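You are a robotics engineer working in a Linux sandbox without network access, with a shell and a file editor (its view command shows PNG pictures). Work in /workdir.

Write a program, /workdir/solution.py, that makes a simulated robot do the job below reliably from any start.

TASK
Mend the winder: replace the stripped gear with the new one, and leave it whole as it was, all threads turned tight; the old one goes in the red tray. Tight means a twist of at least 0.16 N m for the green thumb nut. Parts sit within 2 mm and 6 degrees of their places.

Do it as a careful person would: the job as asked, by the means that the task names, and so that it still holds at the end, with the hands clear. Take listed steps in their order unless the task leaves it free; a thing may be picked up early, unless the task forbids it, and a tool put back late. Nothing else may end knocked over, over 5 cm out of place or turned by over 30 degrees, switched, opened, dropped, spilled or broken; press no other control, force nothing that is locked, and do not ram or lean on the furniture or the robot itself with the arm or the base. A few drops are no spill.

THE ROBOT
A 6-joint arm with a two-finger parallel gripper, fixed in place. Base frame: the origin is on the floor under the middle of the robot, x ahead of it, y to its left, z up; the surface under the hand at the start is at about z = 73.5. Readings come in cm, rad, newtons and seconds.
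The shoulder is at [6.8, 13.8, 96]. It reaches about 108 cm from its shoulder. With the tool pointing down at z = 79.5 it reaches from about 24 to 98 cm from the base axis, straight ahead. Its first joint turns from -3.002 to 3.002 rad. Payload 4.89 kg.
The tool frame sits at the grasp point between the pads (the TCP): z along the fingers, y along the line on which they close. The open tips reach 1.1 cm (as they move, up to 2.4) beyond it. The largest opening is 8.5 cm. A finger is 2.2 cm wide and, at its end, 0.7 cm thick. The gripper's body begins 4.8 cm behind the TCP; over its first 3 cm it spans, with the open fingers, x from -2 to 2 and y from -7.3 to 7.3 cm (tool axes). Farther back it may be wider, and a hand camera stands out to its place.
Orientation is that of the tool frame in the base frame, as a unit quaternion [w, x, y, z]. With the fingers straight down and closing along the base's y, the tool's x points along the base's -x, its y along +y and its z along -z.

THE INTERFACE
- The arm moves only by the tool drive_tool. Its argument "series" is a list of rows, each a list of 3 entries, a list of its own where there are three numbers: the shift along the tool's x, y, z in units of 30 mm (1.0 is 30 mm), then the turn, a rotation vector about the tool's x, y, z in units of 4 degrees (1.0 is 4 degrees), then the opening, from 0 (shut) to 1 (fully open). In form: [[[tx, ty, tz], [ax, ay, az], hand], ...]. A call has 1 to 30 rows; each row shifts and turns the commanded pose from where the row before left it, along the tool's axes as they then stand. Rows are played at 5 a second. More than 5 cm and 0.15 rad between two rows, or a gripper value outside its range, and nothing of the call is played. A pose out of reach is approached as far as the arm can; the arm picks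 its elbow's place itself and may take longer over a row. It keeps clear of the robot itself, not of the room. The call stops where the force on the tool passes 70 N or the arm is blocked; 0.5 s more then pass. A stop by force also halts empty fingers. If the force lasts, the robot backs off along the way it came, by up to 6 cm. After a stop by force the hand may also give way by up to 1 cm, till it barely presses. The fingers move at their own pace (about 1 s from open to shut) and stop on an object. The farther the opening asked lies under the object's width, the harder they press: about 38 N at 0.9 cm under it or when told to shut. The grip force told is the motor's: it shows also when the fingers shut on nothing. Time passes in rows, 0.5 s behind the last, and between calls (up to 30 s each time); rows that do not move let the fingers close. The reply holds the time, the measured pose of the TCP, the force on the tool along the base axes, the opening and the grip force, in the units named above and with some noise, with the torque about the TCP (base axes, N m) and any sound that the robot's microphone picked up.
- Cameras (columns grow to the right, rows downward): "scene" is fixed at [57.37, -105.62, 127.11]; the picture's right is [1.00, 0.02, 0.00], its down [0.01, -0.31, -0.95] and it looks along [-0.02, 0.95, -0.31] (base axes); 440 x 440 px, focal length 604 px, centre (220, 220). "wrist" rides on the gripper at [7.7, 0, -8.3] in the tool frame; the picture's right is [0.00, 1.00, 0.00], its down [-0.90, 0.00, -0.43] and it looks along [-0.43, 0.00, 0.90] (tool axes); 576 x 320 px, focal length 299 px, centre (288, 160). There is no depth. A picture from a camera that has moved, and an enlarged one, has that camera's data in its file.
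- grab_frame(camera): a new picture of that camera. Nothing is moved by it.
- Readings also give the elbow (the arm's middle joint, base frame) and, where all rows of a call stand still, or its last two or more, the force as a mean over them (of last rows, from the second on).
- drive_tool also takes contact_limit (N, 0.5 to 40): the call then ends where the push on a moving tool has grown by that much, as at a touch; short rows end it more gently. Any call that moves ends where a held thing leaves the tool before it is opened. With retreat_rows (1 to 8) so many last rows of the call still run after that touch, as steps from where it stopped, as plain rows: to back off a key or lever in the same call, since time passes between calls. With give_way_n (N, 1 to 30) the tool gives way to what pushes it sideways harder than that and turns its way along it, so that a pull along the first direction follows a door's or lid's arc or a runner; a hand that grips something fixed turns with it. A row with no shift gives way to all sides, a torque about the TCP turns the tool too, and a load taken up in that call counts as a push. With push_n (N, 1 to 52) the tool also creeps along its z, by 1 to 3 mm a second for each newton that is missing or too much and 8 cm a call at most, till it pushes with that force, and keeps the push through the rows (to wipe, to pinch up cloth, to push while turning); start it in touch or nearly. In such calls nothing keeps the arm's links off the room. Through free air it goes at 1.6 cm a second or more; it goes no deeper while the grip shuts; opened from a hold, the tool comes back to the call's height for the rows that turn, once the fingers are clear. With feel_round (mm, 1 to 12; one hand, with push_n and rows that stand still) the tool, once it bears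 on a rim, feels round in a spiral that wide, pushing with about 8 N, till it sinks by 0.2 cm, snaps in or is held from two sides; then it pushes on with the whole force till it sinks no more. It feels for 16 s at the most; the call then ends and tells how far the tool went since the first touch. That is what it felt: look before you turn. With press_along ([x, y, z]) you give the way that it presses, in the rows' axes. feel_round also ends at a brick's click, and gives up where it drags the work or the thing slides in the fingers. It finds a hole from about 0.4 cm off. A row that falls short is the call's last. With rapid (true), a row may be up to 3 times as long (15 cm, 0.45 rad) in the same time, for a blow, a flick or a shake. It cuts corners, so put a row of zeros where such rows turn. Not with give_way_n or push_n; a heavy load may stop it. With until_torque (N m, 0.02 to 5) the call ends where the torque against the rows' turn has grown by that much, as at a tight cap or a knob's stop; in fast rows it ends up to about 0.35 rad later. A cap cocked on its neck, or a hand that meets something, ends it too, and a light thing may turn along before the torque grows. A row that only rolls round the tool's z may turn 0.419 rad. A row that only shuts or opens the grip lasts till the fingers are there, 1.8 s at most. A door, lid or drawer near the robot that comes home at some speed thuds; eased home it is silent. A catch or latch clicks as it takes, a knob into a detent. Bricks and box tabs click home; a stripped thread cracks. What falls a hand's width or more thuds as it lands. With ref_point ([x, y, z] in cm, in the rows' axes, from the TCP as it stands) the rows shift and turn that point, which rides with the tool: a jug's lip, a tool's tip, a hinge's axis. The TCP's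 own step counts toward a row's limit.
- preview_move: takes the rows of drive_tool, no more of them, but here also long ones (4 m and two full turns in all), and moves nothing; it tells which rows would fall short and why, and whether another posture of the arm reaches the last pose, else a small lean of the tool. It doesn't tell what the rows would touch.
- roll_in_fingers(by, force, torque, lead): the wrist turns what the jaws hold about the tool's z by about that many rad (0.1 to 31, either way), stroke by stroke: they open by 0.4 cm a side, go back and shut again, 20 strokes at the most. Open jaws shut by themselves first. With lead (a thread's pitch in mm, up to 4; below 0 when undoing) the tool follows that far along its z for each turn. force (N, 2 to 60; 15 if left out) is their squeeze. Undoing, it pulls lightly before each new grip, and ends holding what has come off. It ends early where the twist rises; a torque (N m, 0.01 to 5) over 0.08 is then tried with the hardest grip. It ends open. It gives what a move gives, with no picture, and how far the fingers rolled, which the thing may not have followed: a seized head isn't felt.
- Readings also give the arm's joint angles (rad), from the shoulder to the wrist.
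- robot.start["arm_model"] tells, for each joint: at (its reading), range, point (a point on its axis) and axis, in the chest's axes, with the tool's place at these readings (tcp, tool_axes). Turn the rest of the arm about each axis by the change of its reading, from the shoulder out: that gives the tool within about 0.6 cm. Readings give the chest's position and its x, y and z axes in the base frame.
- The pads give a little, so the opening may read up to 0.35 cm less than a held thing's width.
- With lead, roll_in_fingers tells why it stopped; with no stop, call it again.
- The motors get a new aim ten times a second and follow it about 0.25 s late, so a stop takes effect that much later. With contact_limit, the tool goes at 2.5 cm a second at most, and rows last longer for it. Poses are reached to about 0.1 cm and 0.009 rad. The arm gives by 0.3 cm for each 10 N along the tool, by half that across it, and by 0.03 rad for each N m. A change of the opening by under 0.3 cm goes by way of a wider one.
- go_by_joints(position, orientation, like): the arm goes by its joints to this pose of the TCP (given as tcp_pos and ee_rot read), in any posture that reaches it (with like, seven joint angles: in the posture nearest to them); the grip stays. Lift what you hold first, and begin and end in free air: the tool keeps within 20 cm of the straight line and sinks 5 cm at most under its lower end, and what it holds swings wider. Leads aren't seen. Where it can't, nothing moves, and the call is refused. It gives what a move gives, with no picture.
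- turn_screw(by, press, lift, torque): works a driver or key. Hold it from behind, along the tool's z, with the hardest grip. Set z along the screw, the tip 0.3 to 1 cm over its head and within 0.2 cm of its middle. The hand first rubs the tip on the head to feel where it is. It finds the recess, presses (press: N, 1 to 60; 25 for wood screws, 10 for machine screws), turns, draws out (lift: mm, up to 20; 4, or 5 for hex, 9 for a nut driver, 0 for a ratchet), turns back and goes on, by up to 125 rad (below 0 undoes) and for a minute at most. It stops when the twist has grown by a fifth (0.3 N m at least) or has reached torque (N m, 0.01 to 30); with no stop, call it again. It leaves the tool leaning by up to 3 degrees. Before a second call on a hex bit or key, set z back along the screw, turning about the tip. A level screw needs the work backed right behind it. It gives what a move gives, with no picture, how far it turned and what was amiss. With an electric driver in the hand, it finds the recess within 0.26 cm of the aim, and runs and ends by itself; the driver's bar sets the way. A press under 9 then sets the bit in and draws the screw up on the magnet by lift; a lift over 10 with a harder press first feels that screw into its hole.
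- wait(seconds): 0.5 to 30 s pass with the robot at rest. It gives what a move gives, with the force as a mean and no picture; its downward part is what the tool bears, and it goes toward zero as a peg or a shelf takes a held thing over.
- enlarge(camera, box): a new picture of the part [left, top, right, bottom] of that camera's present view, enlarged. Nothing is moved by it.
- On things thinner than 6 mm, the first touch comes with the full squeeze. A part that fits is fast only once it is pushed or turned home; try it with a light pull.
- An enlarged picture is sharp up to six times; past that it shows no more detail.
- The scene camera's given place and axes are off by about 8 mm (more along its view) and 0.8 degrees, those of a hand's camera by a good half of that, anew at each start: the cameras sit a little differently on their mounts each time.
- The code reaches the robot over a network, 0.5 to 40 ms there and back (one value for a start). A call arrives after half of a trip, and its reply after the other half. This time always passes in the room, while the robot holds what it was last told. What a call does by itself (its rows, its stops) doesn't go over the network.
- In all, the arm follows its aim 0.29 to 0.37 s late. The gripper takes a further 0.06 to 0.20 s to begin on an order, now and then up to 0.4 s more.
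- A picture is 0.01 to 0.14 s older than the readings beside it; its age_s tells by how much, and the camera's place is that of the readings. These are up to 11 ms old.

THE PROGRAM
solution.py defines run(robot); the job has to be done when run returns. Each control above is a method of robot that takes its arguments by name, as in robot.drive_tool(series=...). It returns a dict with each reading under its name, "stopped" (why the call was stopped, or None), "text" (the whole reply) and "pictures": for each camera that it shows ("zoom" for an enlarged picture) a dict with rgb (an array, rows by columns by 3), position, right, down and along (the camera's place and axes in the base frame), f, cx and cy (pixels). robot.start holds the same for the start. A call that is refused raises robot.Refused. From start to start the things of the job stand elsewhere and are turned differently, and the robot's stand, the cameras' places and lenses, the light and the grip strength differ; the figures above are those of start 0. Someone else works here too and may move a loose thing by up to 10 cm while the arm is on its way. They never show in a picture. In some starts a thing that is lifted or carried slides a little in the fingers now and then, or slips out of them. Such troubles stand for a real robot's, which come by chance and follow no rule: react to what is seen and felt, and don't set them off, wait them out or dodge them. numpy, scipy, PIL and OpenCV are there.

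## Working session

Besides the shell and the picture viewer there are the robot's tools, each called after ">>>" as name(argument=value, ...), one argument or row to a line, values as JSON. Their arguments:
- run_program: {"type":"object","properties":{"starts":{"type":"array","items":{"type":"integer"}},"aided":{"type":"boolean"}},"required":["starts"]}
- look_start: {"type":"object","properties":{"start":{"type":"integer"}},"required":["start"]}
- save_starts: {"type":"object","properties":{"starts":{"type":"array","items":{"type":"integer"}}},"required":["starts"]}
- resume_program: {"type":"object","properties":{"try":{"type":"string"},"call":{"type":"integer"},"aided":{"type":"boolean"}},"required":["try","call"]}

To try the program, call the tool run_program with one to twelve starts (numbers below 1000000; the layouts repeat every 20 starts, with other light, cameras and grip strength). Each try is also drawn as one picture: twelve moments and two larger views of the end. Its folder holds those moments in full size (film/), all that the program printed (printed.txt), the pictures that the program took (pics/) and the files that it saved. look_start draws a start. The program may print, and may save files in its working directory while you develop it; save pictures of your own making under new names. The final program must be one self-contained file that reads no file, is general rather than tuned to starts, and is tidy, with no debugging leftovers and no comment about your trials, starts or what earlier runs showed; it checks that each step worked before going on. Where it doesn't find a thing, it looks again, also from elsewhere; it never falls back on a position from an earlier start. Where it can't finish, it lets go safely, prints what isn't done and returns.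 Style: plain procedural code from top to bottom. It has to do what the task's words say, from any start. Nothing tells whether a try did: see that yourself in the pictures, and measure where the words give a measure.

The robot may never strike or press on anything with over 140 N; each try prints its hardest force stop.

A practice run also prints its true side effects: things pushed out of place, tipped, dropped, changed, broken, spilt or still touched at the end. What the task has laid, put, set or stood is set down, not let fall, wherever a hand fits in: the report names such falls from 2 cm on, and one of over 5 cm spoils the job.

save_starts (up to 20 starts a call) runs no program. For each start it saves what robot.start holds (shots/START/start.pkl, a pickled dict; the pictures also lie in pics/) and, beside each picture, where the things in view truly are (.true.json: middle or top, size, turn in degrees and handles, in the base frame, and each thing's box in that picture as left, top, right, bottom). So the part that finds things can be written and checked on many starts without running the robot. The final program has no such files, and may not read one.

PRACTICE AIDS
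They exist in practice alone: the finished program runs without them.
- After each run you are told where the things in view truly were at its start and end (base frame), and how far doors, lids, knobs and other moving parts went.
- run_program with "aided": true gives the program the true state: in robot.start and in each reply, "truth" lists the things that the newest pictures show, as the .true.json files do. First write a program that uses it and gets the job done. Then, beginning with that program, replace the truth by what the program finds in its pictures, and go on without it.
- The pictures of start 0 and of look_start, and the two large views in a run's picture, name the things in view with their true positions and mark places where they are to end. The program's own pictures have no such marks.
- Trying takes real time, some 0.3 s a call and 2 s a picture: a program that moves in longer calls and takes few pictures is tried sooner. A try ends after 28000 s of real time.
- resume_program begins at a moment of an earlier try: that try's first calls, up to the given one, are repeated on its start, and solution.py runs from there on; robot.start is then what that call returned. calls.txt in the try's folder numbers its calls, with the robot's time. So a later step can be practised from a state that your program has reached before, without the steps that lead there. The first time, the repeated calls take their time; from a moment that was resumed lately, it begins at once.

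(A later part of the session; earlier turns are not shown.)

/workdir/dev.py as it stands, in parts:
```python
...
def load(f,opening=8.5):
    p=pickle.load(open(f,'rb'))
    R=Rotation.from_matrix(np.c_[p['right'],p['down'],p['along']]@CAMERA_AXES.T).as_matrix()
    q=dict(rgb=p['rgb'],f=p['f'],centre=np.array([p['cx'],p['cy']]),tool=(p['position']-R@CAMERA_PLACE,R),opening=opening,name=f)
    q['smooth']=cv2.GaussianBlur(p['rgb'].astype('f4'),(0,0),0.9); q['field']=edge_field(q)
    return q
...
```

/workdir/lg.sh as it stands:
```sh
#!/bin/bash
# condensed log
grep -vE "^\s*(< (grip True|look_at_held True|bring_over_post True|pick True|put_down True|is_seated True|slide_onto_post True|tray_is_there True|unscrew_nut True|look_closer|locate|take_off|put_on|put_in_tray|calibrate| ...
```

View /workdir/v/a.png

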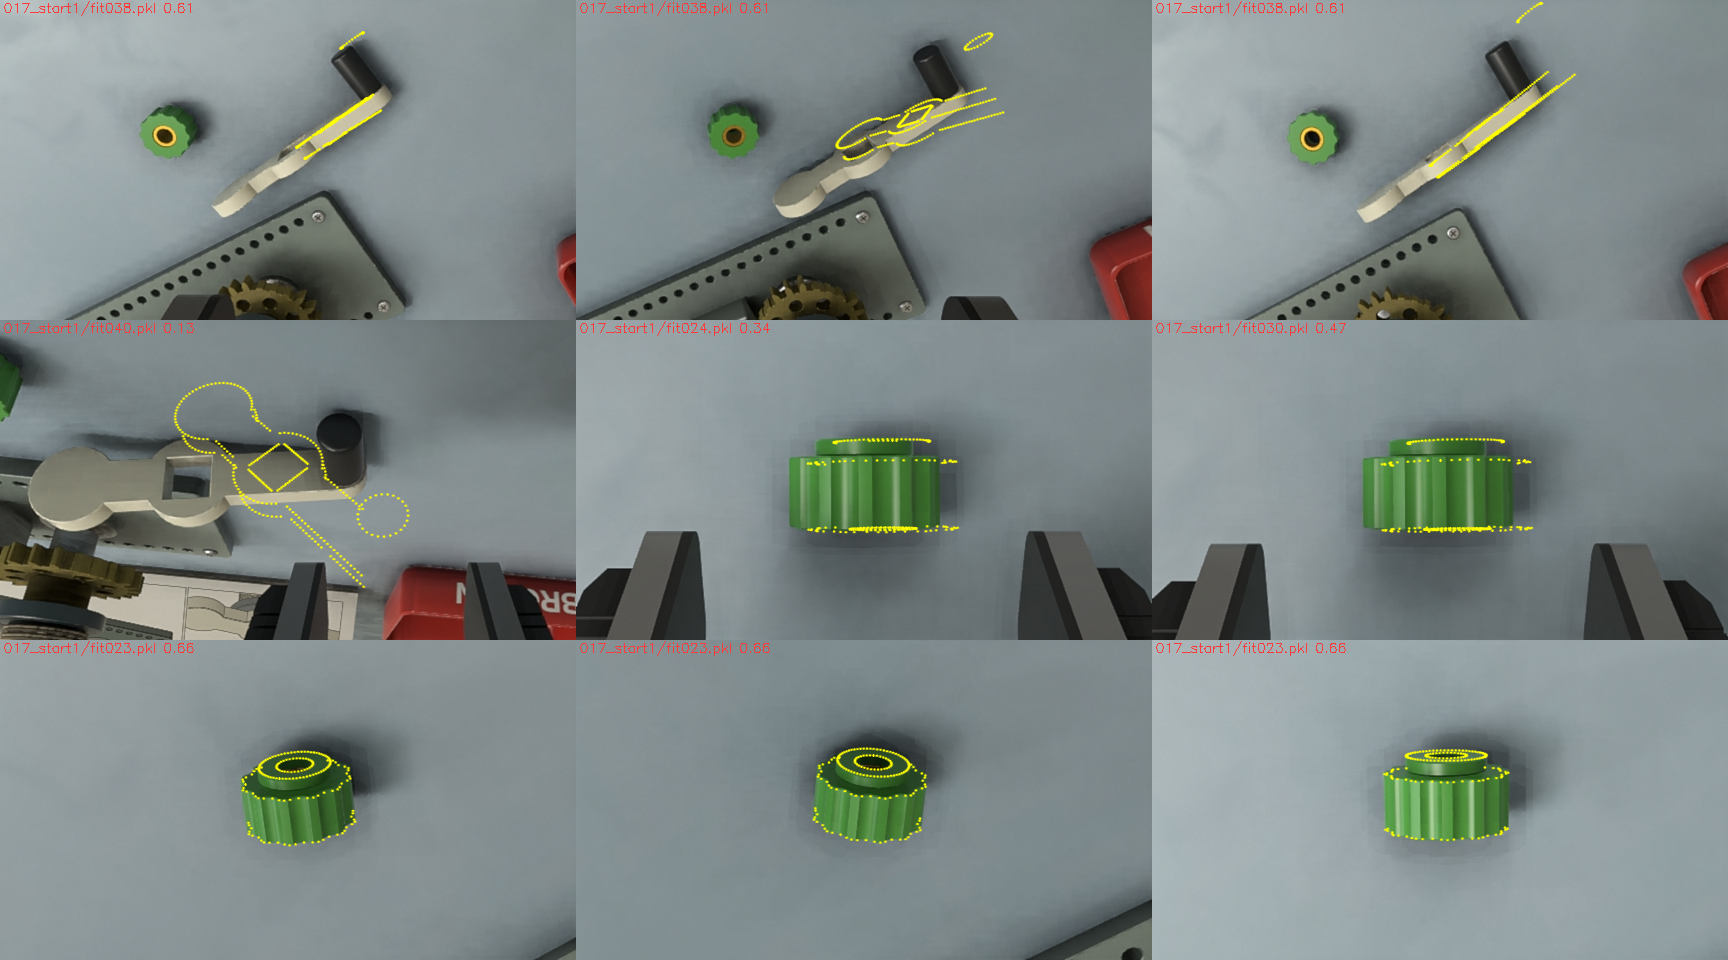

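```bash
cd /workdir && for s in 0 2; do echo == $s; ./lg.sh runs/017_start$s | grep -vE "roll|TOUCH|locate|> pick|> put_down|< pick|MOVED.*tilt 0 0|red tray|> slide|> unscrew" | cut -c1-150 | sed -n '/DROP/,/DROP crank/p' | awk '/DROP crank/{exit} {print}' | grep -vE "fit[0-9]+ upright.*score 0\.[0-4]" | sed -E 's/ [0-9.]+s TRUE/ T/; s/plan_//; s/cost.*w/w/' | head -120; done
```

```text
== 0
 *** DROP thumb nut at u -1.2 v -3.5
 !!#56 green thumb nut MOVED [0. 0.03 2.03] -> [41.3 2.1 74.9] yaw -75->138 tilt 4 66
 #56 {} [53.02, 1.09, 89.43] F [-0.22, 0.03, -0.17] open 3.66 0.1 ['heard: thud']
 !!#57 green thumb nut MOVED [41.3 2.1 74.9] -> [48.7 -0.5 74.8] yaw 138->156 tilt 66 90
 !!#58 green thumb nut MOVED [48.7 -0.5 74.8] -> [50.9 -1.5 74.8] yaw 156->156 tilt 90 90
 < put_down False
 fit022 tumbled thumb nut <[50.61 -2.16 74.64] y-18.9 t85.6> score 0.50 T [50.9, -1.5, 74.8] foot 73.0 y156.0 t90
 fit023 tumbled thumb nut <[50.03 -2.07 76.22] y-12.9 t80.8> score 0.42 T [50.9, -1.5, 74.8] foot 73.0 y156.0 t90
 fit024 tumbled thumb nut <[49.16 -1.81 79.75] y-11.3 t58.6> score 0.35 T [50.9, -1.5, 74.8] foot 73.0 y156.0 t90
 fit026 tumbled thumb nut <[80.99 16.54 75.89] y-68.1 t111.8> score 0.35 T [50.9, -1.5, 74.8] foot 73.0 y156.0 t90
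 fit028 tumbled thumb nut <[73. 36.44 71.28] y-10.4 t63.1> score 0.38 T [50.9, -1.5, 74.8] foot 73.0 y156.0 t90
 fit032 tumbled thumb nut <[50.57 -2.16 74.72] y-22.1 t88.2> score 0.60 T [50.9, -1.5, 74.8] foot 73.0 y156.0 t90
 fit033 tumbled thumb nut <[50.59 -0.17 76.42] y-37.4 t86.3> score 0.33 T [50.9, -1.5, 74.8] foot 73.0 y156.0 t90
 fit034 tumbled thumb nut <[50.01 0.14 78.56] y-39.6 t87.3> score 0.32 T [50.9, -1.5, 74.8] foot 73.0 y156.0 t90
 < grasp way <[50.92 -1.39 76.55] y-113.9 t178.2> lean 2 w 2.6
 fit035 thumb nut <[50.58 -2.08 74.72] y-23.6 t88.2> score 0.60 T [50.9, -1.5, 74.8] foot 73.0 y156.0 t90
 < release way <[51.16 -9.93 76.34] y-149.9 t131.9> lean 48 w 
 !!#123 green thumb nut in hand [ 0.19 -0.03 1.72] -> [0.22 0.06 1.65] yaw 90->125 tilt 90 44
 !!#126 green thumb nut MOVED [0.23 0.01 1.68] -> [51.2 -9.8 74.2] yaw 124->164 tilt 44 0
 < put_down False
 fit036 upright thumb nut <[51.18 -9.85 73.41] y14.4 t1.2> score 0.84 T [51.2, -9.8, 74.2] foot 73.5 y164.0 t0
 < grasp way <[51.18 -9.85 76.23] y-150.6 t180.0> lean 0 w 2.6
 fit037 thumb nut <[51.2 -9.85 73.53] y14.2 t0.0> score 0.83 T [51.2, -9.8, 74.2] foot 73.5 y164.0 t0
 fit038 thumb nut <[51.25 -9.69 86. ] y14.3 t0.5> score 0.82 T [51.3, -9.7, 86.8] foot 86.0 y164.0 t0
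 < release way <[45.71 -3.03 76.28] y-150.1 t179.4> lean 1 w 
 fit039 thumb nut <[45.77 -2.84 73.53] y15.2 t0.2> score 0.87 T [45.8, -2.8, 74.2] foot 73.5 y165.0 t0
> take_off (crank) t=524.0 call=167
 < grasp way <[56.43 2.67 84.47] y134.8 t180.0> lean 0 w 3.0
 fit040 crank <[56.38 2.7 86.27] y-44.7 t0.2> score 0.79 T [56.1, 3.0, 88.0] foot 86.3 y-45.0 t0
 < release way <[ 54.59 -11.78 76.12] y134.4 t179.4> lean 1 w 
 fit041 crank <[ 54.45 -11.91 73.53] y-45.2 t0.5> score 0.94 T [54.2, -11.6, 75.2] foot 73.5 y-45.0 t0
> take_off (drum) t=574.9 call=196
 < grasp way <[56.43 2.67 81.02] y-150.2 t180.0> lean 0 w 4.2
 fit042 drum <[56.37 2.84 86.34] y-44.1 t0.7> score 0.61 T [56.4, 2.8, 88.3] foot 86.3 y-45.0 t1
 *** DROP drum at u 8.8 v -0.2
 !!#219 string drum MOVED [ 0.13 -0.03 0.49] -> [ 49.3 -16. 75.5] yaw -75->-65 tilt 2 0
 #219 {} [62.39, -3.81, 89.3] F [0.06, 0.04, 0.05] open 5.19 0.0 ['heard: thud']
 < put_down False
 fit046 tumbled drum <[56.65 -5.16 74.74] y-34.4 t76.8> score 0.36 T [49.3, -16.0, 75.5] foot 73.5 y-65.0 t0
 fit047 tumbled drum <[58.64 -2.5 77.61] y-57.4 t105.2> score 0.32 T [49.3, -16.0, 75.5] foot 73.5 y-65.0 t0
 fit048 tumbled drum <[54.92 -5.37 81.69] y-34.5 t74.4> score 0.28 T [49.3, -16.0, 75.5] foot 73.5 y-65.0 t0
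 fit052 tumbled drum <[57.33 -1.82 78.01] y-65.1 t104.6> score 0.30 T [49.3, -16.0, 75.5] foot 73.5 y-65.0 t0
 fit053 tumbled drum <[56.85 -2.1 79.72] y-60.5 t104.3> score 0.30 T [49.3, -16.0, 75.5] foot 73.5 y-65.0 t0
 fit054 tumbled drum <[52.4 -3.94 79.38] y110.5 t59.0> score 0.28 T [49.3, -16.0, 75.5] foot 73.5 y-65.0 t0
 fit056 tumbled drum <[53.09 -8.1 76.75] y-77.7 t103.7> score 0.21 T [49.3, -16.0, 75.5] foot 73.5 y-65.0 t0
 fit060 tumbled drum <[48.81 9.52 74.56] y33.1 t78.0> score 0.33 T [49.3, -16.0, 75.5] foot 73.5 y-65.0 t0
 fit061 tumbled drum <[48.65 10. 76.69] y29.6 t77.8> score 0.26 T [49.3, -16.0, 75.5] foot 73.5 y-65.0 t0
 fit062 tumbled drum <[47.95 9.5 79.92] y37.9 t79.3> score 0.26 T [49.3, -16.0, 75.5] foot 73.5 y-65.0 t0
 fit064 tumbled drum <[ 49.27 -16.04 77.25] y25.2 t167.7> score 0.51 T [49.3, -16.0, 75.5] foot 73.5 y-65.0 t0
 fit065 upright drum <[ 49.32 -15.99 73.39] y25.4 t0.7> score 0.75 T [49.3, -16.0, 75.5] foot 73.5 y-65.0 t0
 < grasp way <[ 49.32 -15.99 76.02] y-154.6 t180.0> lean 0 w 4.2
 fit066 drum <[ 49.34 -15.96 73.53] y24.4 t0.0> score 0.67 T [49.3, -16.0, 75.5] foot 73.5 y-65.0 t0
 fit067 drum <[ 49.28 -15.92 86.18] y25.0 t0.2> score 0.63 T [49.3, -15.9, 88.2] foot 86.2 y-65.0 t0
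 < release way <[45.12 10.46 75.97] y-151.0 t179.7> lean 0 w 
 fit068 drum <[45.13 10.39 73.53] y29.7 t0.3> score 0.77 T [45.2, 10.4, 75.5] foot 73.5 y-60.0 t0
> put_in_tray (stripped gear) t=852.0 call=312
 < grasp way <[56.43 2.67 79.94] y-150.2 t180.0> lean 0 w 2.46
 fit070 stripped gear <[56.45 2.69 86.26] y-44.6 t0.3> score 0.60 T [56.5, 2.7, 87.5] foot 86.2 y-45.0 t0
 !!#342 stripped gear in hand [-0.1 -0.01 2.2 ] -> [-0.06 0.02 2.19] yaw -75->-75 tilt 0 5
 *** DROP stripped gear at u 3.8 v 0.4
 !!#343 stripped gear MOVED [-0.06 0.02 2.19] -> [73.2 5. 75. ] yaw -75->176 tilt 5 149
 #343 {} [59.56, 0.19, 90.18] F [0.35, 0.1, 0.08] open 3.44 0.0 ['heard: thud']
 !!#344 stripped gear MOVED [73.2 5. 75. ] -> [73.2 4.7 74.9] yaw 176->176 tilt 149 145
 > spots_in_tray (stripped gear) t=901.6 call=346
 < spots_in_tray ()
 < put_down False
 fit072 tumbled stripped gear <[73.12 3.93 75.87] y85.8 t145.7> score 0.80 T [73.2, 4.7, 74.9] foot 72.0 y176.0 t145
 < grasp way <[72.82 5.17 76.7 ] y-88.8 t137.7> lean 42 w 6.4
 fit074 stripped gear <[73.12 3.94 75.87] y85.8 t145.7> score 0.83 T [73.2, 4.7, 74.9] foot 72.0 y176.0 t145
 > spots_in_tray (stripped gear) t=990.9 call=393
 < spots_in_tray ()
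 < release way <[37.07 1.71 77.24] y-119.8 t128.4> lean 52 w 
 !!#399 stripped gear in hand [-0.87 0.02 1.66] -> [-0.88 -0.02 1.62] yaw 78->99 tilt 145 53
 #400 {'cl': 10} [37.25, 1.56, 79.41] F [-0.4, -0.4, -0.4] open 6.42 37.7 ["out of reach, approached as far as the arm can: row 12 (row 12: the arm wo
 #401 {'cl': 4} [37.35, 1.46, 79.21] F [-0.2, -0.1, -0.6] open 6.42 37.2 []
 #402 {'cl': 4} [37.48, 1.46, 78.82] F [-0.04, -0.38, -0.09] open 6.42 37.8 []
 < release way <[ 64.97 -19.19 77.24] y-119.8 t128.4> lean 52 w 
 !!#412 stripped gear MOVED [-0.81 -0.06 1.68] -> [ 65.5 -17.9 74.8] yaw 99->164 tilt 53 0
 < put_down False
 fit075 upright stripped gear <[ 65.44 -17.99 73.42] y-16.2 t0.2> score 0.77 T [65.5, -17.9, 74.8] foot 73.5 y164.0 t0
 < grasp way <[ 65.44 -17.99 76.94] y-151.2 t180.0> lean 0 w 2.46
 fit077 stripped gear <[ 65.43 -17.97 73.53] y-16.1 t0.0> score 0.69 T [65.5, -17.9, 74.8] foot 73.5 y164.0 t0
 fit078 stripped gear <[ 65.48 -17.94 86.26] y-16.1 t0.6> score 0.59 T [65.5, -18.0, 87.6] foot 86.3 y164.0 t0
 > spots_in_tray (stripped gear) t=1090.5 call=453
 < spots_in_tray ([47.88 25.23 73.93])
 < release way <[47.81 25.17 77.44] y-150.0 t179.3> lean 1 w 
 fit080 stripped gear <[47.89 25.09 73.93] y-15.2 t0.3> score 0.81 T [47.9, 25.1, 75.2] foot 73.9 y165.0 t0
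> put_on (new gear) t=1117.9 call=464
 fit081 upright new gear <[73.42 -8.77 73.4 ] y-11.2 t0.1> score 0.77 T [73.4, -8.7, 74.8] foot 73.5 y-101.0 t0
 < grasp way <[73.42 -8.77 76.94] y-161.2 t180.0> lean 0 w 2.46
 fit082 new gear <[73.42 -8.73 73.53] y-11.1 t0.0> score 0.78 T [73.4, -8.7, 74.8] foot 73.5 y-101.0 t0
 fit083 new gear <[73.46 -8.82 86.1 ] y-11.0 t0.7> score 0.65 T [73.4, -8.8, 87.5] foot 86.2 y-101.0 t0
 !!#495 new gear in hand [0.02 0.05 2.1 ] -> [-0.02 0.03 2.15] yaw -120->-120 tilt 0 13
 *** DROP new gear at u 8.0 v -0.4
 !!#496 new gear MOVED [-0.02 0.03 2.15] -> [67.1 0.1 75.4] yaw -120->-92 tilt 13 11
 #496 {} [61.84, -3.09, 90.2] F [-0.01, 0.1, 0.05] open 3.47 0.0 ['heard: thud']
 < bring_over_post False
 < slide_onto_post False
 fit087 tumbled new gear <[66.95 -0.15 73.97] y-2.8 t11.0> score 0.76 T [67.1, 0.1, 75.4] foot 73.2 y-92.0 t11
 < grasp way <[67.42 0.31 77.31] y-152.6 t169.0> lean 11 w 2.46
 fit088 new gear <[66.98 -0.1 73.97] y-2.8 t11.0> score 0.79 T [67.1, 0.1, 75.4] foot 73.2 y-92.0 t11
 fit089 new gear <[67.17 -0.05 87.14] y-2.7 t11.1> score 0.68 T [67.3, 0.1, 88.5] foot 86.3 y-92.0 t11
 !!#532 new gear in hand [0.08 0.01 1.99] -> [ 0.1 -0.01 2.01] yaw -120->-120 tilt 11 1
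 fit090 new gear <[56.31 2.78 86.33] y-45.5 t0.5> score 0.61 T [56.3, 2.8, 87.7] foot 86.3 y-135.0 t1
 #536 {'push_n': 8, 'feel_round': 3} [56.42, 2.63, 79.8] F [-1.23, 1.09, 5.02] open 2.48 37.4 ['went: [-0.05, 0.03, -0.01]', 'stopped in row 10 SANK']
 fit091 new gear <[56.42 2.62 76.47] y-45.2 t0.1> score 0.49 T [56.4, 2.6, 77.8] foot 76.5 y-135.0 t0
 fit092 new gear <[56.4 2.59 76.52] y-45.3 t0.3> score 0.72 T [56.4, 2.6, 77.8] foot 76.5 y-135.0 t0
> put_on (drum) t=1278.0 call=545
 fit093 upright drum <[45.13 10.36 73.44] y29.7 t0.4> score 0.74 T [45.2, 10.4, 75.5] foot 73.5 y-60.0 t0
 < grasp way <[45.13 10.36 76.02] y-150.3 t180.0> lean 0 w 4.2
 fit094 drum <[45.15 10.4 73.53] y28.8 t0.0> score 0.69 T [45.2, 10.4, 75.5] foot 73.5 y-60.0 t0
 fit095 drum <[45.25 10.47 86.34] y29.9 t0.3> score 0.65 T [45.2, 10.4, 88.3] foot 86.3 y-60.0 t0
 fit096 drum <[56.25 2.5 86.09] y44.9 t0.1> score 0.65 T [56.2, 2.5, 88.1] foot 86.1 y-45.0 t0
 #582 {'push_n': 8, 'feel_round': 3} [56.48, 2.69, 81.03] F [-0.95, -0.07, 3.32] open 4.21 38.1 ['went: [-0.02, -0.04, -3.38]', 'stopped in row 10 SAN
 fit097 drum <[56.48 2.73 78.49] y45.0 t0.3> score 0.57 T [56.5, 2.7, 80.5] foot 78.5 y-45.0 t0
 fit098 drum <[56.45 2.71 78.5 ] y-45.1 t0.1> score 0.66 T [56.5, 2.7, 80.5] foot 78.5 y-45.0 t0
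> put_on (crank) t=1349.4 call=591
 fit099 upright crank <[ 54.38 -12.04 73.46] y-44.3 t0.1> score 0.90 T [54.1, -11.7, 75.2] foot 73.5 y-44.0 t0
 < grasp way <[ 54.38 -12.04 76.07] y135.7 t180.0> lean 0 w 3.0
 fit100 crank <[ 54.41 -11.96 73.53] y-44.3 t0.0> score 0.91 T [54.1, -11.7, 75.2] foot 73.5 y-44.0 t0
== 2
 *** DROP thumb nut at u -0.7 v -3.5
 !!#54 green thumb nut MOVED [0.02 0.05 2.21] -> [75.8 -5.1 74.2] yaw -57->165 tilt 3 180
 #54 {} [78.25, -2.73, 89.61] F [-0.04, -0.02, 0.07] open 3.55 0.0 ['heard: thud']
 < put_down False
 fit019 upright thumb nut <[75.74 -5.17 73.04] y-15.5 t1.0> score 0.58 T [75.8, -5.1, 74.2] foot 73.5 y165.0 t180
 fit022 tumbled thumb nut <[75.75 -5.16 74.83] y-14.7 t178.3> score 0.76 T [75.8, -5.1, 74.2] foot 73.5 y165.0 t180
 < grasp way <[75.16 -5.52 76.24] y-150.1 t148.4> lean 32 w 2.6
 fit023 thumb nut <[75.99 -5.01 74.83] y-15.7 t178.3> score 0.62 T [75.8, -5.1, 74.2] foot 73.5 y165.0 t180
 < release way <[ 78.54 -15.29 76.16] y104.3 t128.4> lean 52 w 
 !!#92 green thumb nut in hand [0.62 0. 1.95] -> [ 0.68 -0.01 1.99] yaw 136->98 tilt 180 97
 < put_down False
 fit025 tumbled thumb nut <[ 78.16 -14.31 74.65] y14.8 t89.5> score 0.66 T [78.0, -13.5, 74.8] foot 73.0 y14.0 t90
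 < grasp way <[ 77.71 -12.58 76.23] y-75.3 t150.5> lean 29 w 2.6
 fit026 thumb nut <[ 78.07 -14.34 74.65] y15.8 t89.5> score 0.45 T [78.0, -13.5, 74.8] foot 73.0 y14.0 t90
 !!#144 green thumb nut MOVED [ 78. -13.5 74.8] -> [ 77.8 -13.6 74.8] yaw 14->16 tilt 90 90
 < release way <[70.37 -7.94 76.11] y-164.9 t131.9> lean 48 w 
 !!#148 green thumb nut in hand [0.19 0.03 1.75] -> [ 0.19 -0.03 1.78] yaw -90->-134 tilt 90 13
 < put_down False
 fit027 upright thumb nut <[71.28 -7.63 73.33] y-1.0 t0.3> score 0.87 T [71.3, -7.6, 74.2] foot 73.5 y-121.0 t0
 < grasp way <[71.28 -7.63 76.17] y-151.0 t180.0> lean 0 w 2.6
 fit028 thumb nut <[71.28 -7.64 73.47] y-0.9 t0.0> score 0.80 T [71.3, -7.6, 74.2] foot 73.5 y-121.0 t0
 fit029 thumb nut <[71.34 -7.6 86.2 ] y-0.8 t1.1> score 0.83 T [71.3, -7.6, 87.0] foot 86.3 y-121.0 t0
 < release way <[ 77.34 -12.52 76.23] y-165.1 t178.7> lean 1 w 
 fit030 thumb nut <[ 77.39 -12.56 73.47] y-14.8 t0.1> score 0.89 T [77.4, -12.5, 74.2] foot 73.5 y-135.0 t0
> take_off (crank) t=516.8 call=192
 < grasp way <[81.17 -0.88 84.41] y134.8 t180.0> lean 0 w 3.0
 fit031 crank <[81.16 -0.93 86.12] y-46.0 t0.8> score 0.83 T [80.8, -0.6, 88.0] foot 86.3 y-46.0 t0
 < release way <[67.74 -3.67 76.07] y136.0 t179.1> lean 1 w 
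 !!#217 hand crank in hand [0.41 0. 0.75] -> [0.42 0.02 0.71] yaw -1->-4 tilt 0 0
 fit032 crank <[67.71 -3.61 73.47] y-47.8 t0.1> score 0.92 T [67.5, -3.3, 75.2] foot 73.5 y-48.0 t0
> take_off (drum) t=567.1 call=221
 < grasp way <[81.17 -0.88 80.95] y-165.2 t180.0> lean 0 w 4.2
 fit033 drum <[81.31 -0.97 86.26] y-45.2 t1.0> score 0.53 T [81.3, -0.9, 88.3] foot 86.3 y-46.0 t0
 < release way <[69.73 6.87 76.04] y-164.7 t178.7> lean 1 w 
 fit034 drum <[69.96 6.8 73.47] y-44.9 t0.3> score 0.67 T [70.0, 6.8, 75.5] foot 73.5 y-45.0 t0
> put_in_tray (stripped gear) t=614.6 call=246
 < grasp way <[81.17 -0.88 79.88] y-165.2 t180.0> lean 0 w 2.46
 fit036 stripped gear <[81.21 -0.97 86.27] y-45.6 t0.4> score 0.56 T [81.2, -0.9, 87.6] foot 86.3 y-46.0 t0
 !!#277 stripped gear in hand [-0.06 0.04 2.11] -> [-0.09 0.05 2.06] yaw -61->-61 tilt 0 6
 *** DROP stripped gear at u 1.1 v -3.5
 !!#278 stripped gear MOVED [-0.09 0.05 2.06] -> [71.9 -4.6 74.8] yaw -61->175 tilt 6 180
 #278 {} [79.53, -4.2, 90.34] F [0.01, 0.17, -0.07] open 3.49 0.2 ['heard: thud']
 > spots_in_tray (stripped gear) t=665.8 call=281
 < spots_in_tray ()
 < put_down False
 fit037 upright stripped gear <[71.84 -4.67 75.14] y-5.1 t0.4> score 0.52 T [71.9, -4.6, 74.8] foot 73.5 y175.0 t180
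 fit038 upright stripped gear <[71.84 -4.67 75.15] y-5.2 t0.4> score 0.52 T [71.9, -4.6, 74.8] foot 73.5 y175.0 t180
 fit039 tumbled stripped gear <[71.85 -4.67 75.95] y-5.1 t179.6> score 0.80 T [71.9, -4.6, 74.8] foot 73.5 y175.0 t180
 < grasp way <[70.84 -5.14 76.66] y-155.3 t135.3> lean 45 w 6.4
 fit041 stripped gear <[72.18 -4.5 75.95] y-4.6 t179.6> score 0.64 T [71.9, -4.6, 74.8] foot 73.5 y175.0 t180
 > spots_in_tray (stripped gear) t=760.0 call=325
 < spots_in_tray ()
 < release way <[ 81.89 -18.43 77.72] y-60.0 t128.4> lean 52 w 
 !!#329 stripped gear in hand [ 0.77 -0.07 1.89] -> [ 0.76 -0.04 1.93] yaw 148->80 tilt 180 84
 !!#332 stripped gear MOVED [ 0.77 -0.08 1.99] -> [ 85.2 -23.6 74.9] yaw 80->-105 tilt 84 145
 < put_down False
 fit043 tumbled stripped gear <[ 85.31 -20.2 76.88] y-179.0 t102.4> score 0.16 T [85.2, -23.6, 74.9] foot 72.0 y-105.0 t145
 fit045 tumbled stripped gear <[ 85.92 -23.81 75.81] y74.5 t145.1> score 0.76 T [85.2, -23.6, 74.9] foot 72.0 y-105.0 t145
 < grasp way <[ 84.72 -23.48 76.69] y164.6 t139.9> lean 40 w 6.4
 fit047 stripped gear <[ 86.24 -23.89 75.81] y74.3 t145.1> score 0.47 T [85.2, -23.6, 74.9] foot 72.0 y-105.0 t145
 > spots_in_tray (stripped gear) t=899.0 call=380
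 < spots_in_tray ()
 < release way <[ 94.67 -18.53 77.25] y60.0 t128.4> lean 52 w 
 !!#390 stripped gear in hand [1.04 0.02 1.54] -> [1.06 0.03 1.51] yaw -90->-90 tilt 145 85
 #390 {} [91.21, -20.01, 89.75] F [-0.4, 0.5, -2.8] open 6.45 49.8 ['out of reach, approached as far as the arm can: row 17 (row 17: joint 3 at its en
 !!#391 stripped gear in hand [1.06 0.03 1.51] -> [1.06 0.04 1.55] yaw -90->-90 tilt 85 54
 !!#393 stripped gear MOVED [ 1.09 -0.04 1.56] -> [ 95. -17.7 74.8] yaw -90->150 tilt 54 0
 < put_down False
 fit048 upright stripped gear <[ 95.01 -17.79 73.33] y-30.4 t0.1> score 0.77 T [95.0, -17.7, 74.8] foot 73.5 y150.0 t0
 < grasp way <[ 95.01 -17.79 76.88] y-165.4 t180.0> lean 0 w 2.46
 fit050 stripped gear <[ 95.32 -17.82 73.47] y-26.6 t0.0> score 0.06 T [101.3, -17.9, 74.8] foot 73.5 y149.0 t0
 < grip False
 fit052 tumbled stripped gear <[ 96.23 -18.99 75.37] y-48.1 t60.1> score 0.15 T [101.3, -17.9, 74.8] foot 73.5 y149.0 t0
 fit053 upright stripped gear <[101.31 -18. 73.35] y-30.7 t0.2> score 0.74 T [101.3, -17.9, 74.8] foot 73.5 y149.0 t0
 < grasp way <[100.77 -17.85 76.96] y164.3 t165.0> lean 15 w 2.46
 fit055 stripped gear <[101.3 -17.94 73.47] y-30.5 t0.0> score 0.71 T [101.3, -17.9, 74.8] foot 73.5 y149.0 t0
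 > spots_in_tray (stripped gear) t=1060.7 call=521
 < spots_in_tray ()
 < release way <[ 82.42 -20.48 76.98] y-165.2 t164.9> lean 15 w 
 #523 {} [87.83, -19.84, 89.9] F [-1.0, -1.1, 0.6] open 1.31 0.4 ['heard: thud', 'stopped in row 9: the held thing left the tool; the commanded pose i
 < put_down False
 fit056 upright stripped gear <[ 95.74 -18.63 73.36] y-21.4 t0.3> score 0.76 T [95.8, -18.6, 74.8] foot 73.5 y159.0 t0
 < grasp way <[ 95.22 -18.85 76.96] y-156.4 t165.0> lean 15 w 2.46
 fit058 stripped gear <[ 95.75 -18.62 73.47] y-21.4 t0.0> score 0.73 T [95.8, -18.6, 74.8] foot 73.5 y159.0 t0
 > spots_in_tray (stripped gear) t=1119.3 call=570
 < spots_in_tray ()
 < release way <[ 82.45 -20.6 77. ] y-150.5 t165.0> lean 15 w 
 fit059 stripped gear <[ 83.02 -20.5 73.47] y-15.6 t0.1> score 0.76 T [83.0, -20.5, 74.8] foot 73.5 y164.0 t0
 fit060 upright stripped gear <[ 83.01 -20.52 73.37] y-15.5 t0.2> score 0.77 T [83.0, -20.5, 74.8] foot 73.5 y164.0 t0
 < grasp way <[ 83.01 -20.52 76.88] y-150.5 t180.0> lean 0 w 2.46
 fit062 stripped gear <[ 83. -20.52 73.47] y-15.6 t0.0> score 0.66 T [83.0, -20.5, 74.8] foot 73.5 y164.0 t0
 fit063 stripped gear <[ 83.03 -20.55 86.12] y-15.4 t1.0> score 0.60 T [83.1, -20.5, 87.5] foot 86.2 y164.0 t0
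 > spots_in_tray (stripped gear) t=1201.1 call=621
 < spots_in_tray ([72.63 21.69 73.87])
 < release way <[72.59 21.71 77.38] y-164.8 t179.1> lean 1 w 
 fit065 stripped gear <[72.62 21.72 73.87] y-30.4 t0.1> score 0.81 T [72.7, 21.7, 75.2] foot 73.9 y150.0 t0
> put_on (new gear) t=1226.7 call=631
 fit066 upright new gear <[100.55 -29.96 73.34] y-44.1 t0.2> score 0.80 T [100.6, -29.9, 74.8] foot 73.5 y46.0 t0
 < grasp way <[100. -30.12 77.05] y-164.1 t150.0> lean 30 w 2.46
 fit067 new gear <[100.55 -29.93 73.47] y-44.2 t0.0> score 0.77 T [100.6, -29.9, 74.8] foot 73.5 y46.0 t0
 < release way <[ 82.43 -20.48 77.14] y-165.2 t150.3> lean 30 w 
 fit068 new gear <[ 83.15 -20.44 73.47] y-44.7 t0.2> score 0.75 T [83.1, -20.4, 74.8] foot 73.5 y45.0 t0
 fit069 upright new gear <[ 83.11 -20.46 73.32] y-44.7 t0.1> score 0.79 T [83.1, -20.4, 74.8] foot 73.5 y45.0 t0
 < grasp way <[ 83.11 -20.46 76.88] y-164.7 t180.0> lean 0 w 2.46
 fit070 new gear <[ 83.08 -20.45 73.47] y-44.7 t0.0> score 0.73 T [83.1, -20.4, 74.8] foot 73.5 y45.0 t0
 fit071 new gear <[ 83.06 -20.44 86.12] y-44.5 t1.0> score 0.60 T [83.1, -20.4, 87.5] foot 86.2 y45.0 t0
 !!#721 new gear in hand [-0.08 0.02 2.1 ] -> [-0. -0.05 2.08] yaw 30->30 tilt 0 3
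 *** DROP new gear at u 7.9 v -4.9
 !!#722 new gear MOVED [-0. -0.05 2.08] -> [ 73.8 -17.9 75. ] yaw 30->-154 tilt 3 145
 #722 {} [83.31, -9.95, 90.08] F [0.14, 0.02, -0.27] open 3.47 0.2 ['heard: thud']
 !!#723 new gear MOVED [ 73.8 -17.9 75. ] -> [ 73.6 -17.7 74.9] yaw -154->-156 tilt 145 145
 < bring_over_post False
 < slide_onto_post False
 fit073 tumbled new gear <[ 73.3 -17.1 75.85] y63.8 t145.3> score 0.76 T [73.6, -17.7, 74.9] foot 72.0 y-156.0 t145
 < grasp way <[ 73.82 -18.23 76.72] y114.2 t139.7> lean 40 w 6.4
 fit074 new gear <[ 73.29 -16.99 75.85] y63.8 t145.3> score 0.79 T [73.6, -17.7, 74.9] foot 72.0 y-156.0 t145
 < release way <[ 82.8 -21.9 77.26] y-164.8 t128.4> lean 52 w 
 !!#756 new gear in hand [-0.93 0.02 1.73] -> [-0.81 0.01 1.76] yaw -89->-90 tilt 145 54
 !!#759 new gear MOVED [-0.9 0.02 1.72] -> [ 84.1 -21.4 74.8] yaw -90->-76 tilt 54 0
 < put_down False
```

```bash
cd /workdir && cat > mkcases.py <<'E'
import pickle,glob,sys,numpy as np,os
cases=pickle.load(open('cases.pkl','rb')) if os.path.exists('cases.pkl') else {}
for f in sorted(glob.glob(sys.argv[1])):
    d=pickle.load(open(f,'rb'))
    if d['fn'] not in('fit_upright','fit_tumbled') or d['name']=='red tray': continue
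    key=(f.split('/')[1],tuple(np.round(d['pictures'][0]['tool'][0],3)),int(d['pictures'][0]['rgb'].sum()))
    c=cases.setdefault(key,dict(f=f,name=d['name'],middles=[],truth=d['truth'],best=0))
    if d['fn']=='fit_upright' and not any(np.allclose(m,d['a'][0]) for m in c['middles']): c['middles'].append(d['a'][0])
    c['best']=max(c['best'],d['result'][1]); c['truth']=c['truth'] or d['truth']
pickle.dump(cases,open('cases.pkl','wb'))
for i,c in enumerate(cases.values()):
    t=c['truth']; dist=min(np.linalg.norm(m-t['centre']) for m in c['middles']) if t else 99
    if t is None or t['tilt']>5 or dist>2.5: print(i,c['f'][5:-4],c['name'],len(c['middles']),'d%.1f'%dist,'tilt',t and t['tilt'],'%.2f'%c['best'],end=' | ')
E
python3 mkcases.py 'runs/017*/fit*.pkl' | sed 's/017_start/s/g; s/thumb //g; s/stripped //g'; python3 ov.py 3 0.9 runs/017_start0/fit10[34].pkl runs/017_start3/fit023.pkl runs/017_start3/fit028.pkl runs/017_start2/fit107.pkl
```

```text
0 s0/fit019 nut 3 d0.3 tilt 90 0.50 | 1 s0/fit025 nut 1 d33.6 tilt 90 0.35 | 2 s0/fit027 nut 1 d42.3 tilt 90 0.38 | 3 s0/fit029 nut 3 d0.4 tilt 90 0.60 | 5 s0/fit043 drum 3 d15.3 tilt 0 0.36 | 6 s0/fit049 drum 3 d13.9 tilt 0 0.30 | 7 s0/fit055 drum 1 d7.9 tilt 0 0.21 | 8 s0/fit057 drum 3 d23.3 tilt 0 0.33 | 9 s0/fit063 drum 1 d2.6 tilt 0 0.51 | 11 s0/fit071 gear 1 d0.8 tilt 145 0.80 | 14 s0/fit084 new gear 3 d1.1 tilt 11 0.76 | 17 s0/fit102 crank 5 d3.0 tilt 175 0.63 | 18 s0/fit108 crank 4 d1.2 tilt 175 0.87 | 19 s0/fit113 crank 4 d1.2 tilt 175 0.87 | 20 s0/fit118 crank 4 d1.2 tilt 175 0.87 | 21 s0/fit123 crank 4 d1.2 tilt 175 0.87 | 22 s0/fit128 crank 4 d1.2 tilt 175 0.87 | 23 s0/fit133 crank 4 d1.2 tilt 175 0.87 | 24 s1/fit019 nut 1 d1.0 tilt 180 0.81 | 25 s1/fit022 nut 1 d0.4 tilt 90 0.66 | 26 s1/fit025 nut 1 d0.4 tilt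 90 0.66 | 27 s1/fit028 nut 1 d0.4 tilt 90 0.63 | 29 s1/fit036 crank 2 d1.5 tilt 90 0.61 | 30 s1/fit041 crank 2 d1.5 tilt 90 0.59 | 31 s1/fit046 crank 2 d1.5 tilt 90 0.65 | 32 s1/fit051 crank 2 d1.5 tilt 90 0.59 | 33 s1/fit056 crank 2 d1.5 tilt 90 0.58 | 34 s1/fit061 crank 2 d1.5 tilt 90 0.59 | 35 s1/fit066 crank 2 d2.9 tilt 90 0.58 | 36 s1/fit071 crank 2 d1.5 tilt 90 0.57 | 37 s2/fit019 nut 3 d0.9 tilt 180 0.76 | 38 s2/fit024 nut 1 d1.2 tilt 90 0.66 | 40 s2/fit037 gear 2 d0.8 tilt 180 0.80 | 41 s2/fit042 gear 1 d4.6 tilt 145 0.16 | 42 s2/fit044 gear 1 d0.7 tilt 145 0.76 | 44 s2/fit051 gear 1 d6.9 tilt 0 0.15 | 50 s2/fit072 new gear 1 d0.8 tilt 145 0.76 | 53 s2/fit084 drum 3 d8.5 tilt 90 0.39 | 54 s2/fit090 drum 1 d2.8 tilt 90 0.35 | 55 s2/fit092 drum 1 d1.4 tilt 90 0.58 | 58 s2/fit105 crank 2 d1.4 tilt 90 0.59 | 59 s2/fit109 crank 1 d39.0 tilt 90 0.32 | 60 s2/fit111 crank 2 d1.2 tilt 90 0.54 | 61 s2/fit116 crank 2 d1.4 tilt 90 0.55 | 62 s2/fit120 crank 1 d39.2 tilt 90 0.32 | 63 s2/fit122 crank 1 d78.2 tilt 90 0.03 | 64 s2/fit124 crank 2 d1.5 tilt 90 0.54 | 65 s2/fit128 crank 1 d39.0 tilt 90 0.31 | 66 s2/fit130 crank 1 d39.0 tilt 90 0.43 | 67 s2/fit132 crank 2 d1.5 tilt 90 0.63 | 68 s2/fit136 crank 2 d1.4 tilt 90 0.56 | 69 s2/fit140 crank 1 d39.0 tilt 90 0.37 | 70 s2/fit142 crank 2 d1.5 tilt 90 0.55 | 71 s3/fit021 crank 2 d1.5 tilt 45 0.44 | 72 s3/fit025 crank 1 d39.8 tilt 45 0.34 | 73 s3/fit027 crank 1 d57.5 tilt 45 0.62 | 74 s3/fit030 crank 1 d57.5 tilt 45 0.61 | 75 s3/fit033 crank 1 d57.7 tilt 45 0.62 | 76 s3/fit036 crank 1 d57.5 tilt 45 0.64 | 77 s3/fit039 crank 1 d57.6 tilt 45 0.62 | 78 s3/fit042 crank 1 d57.6 tilt 45 0.63 | 79 s3/fit045 crank 1 d57.7 tilt 45 0.62 | 80 s3/fit048 crank 1 d57.7 tilt 45 0.63 | 
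```

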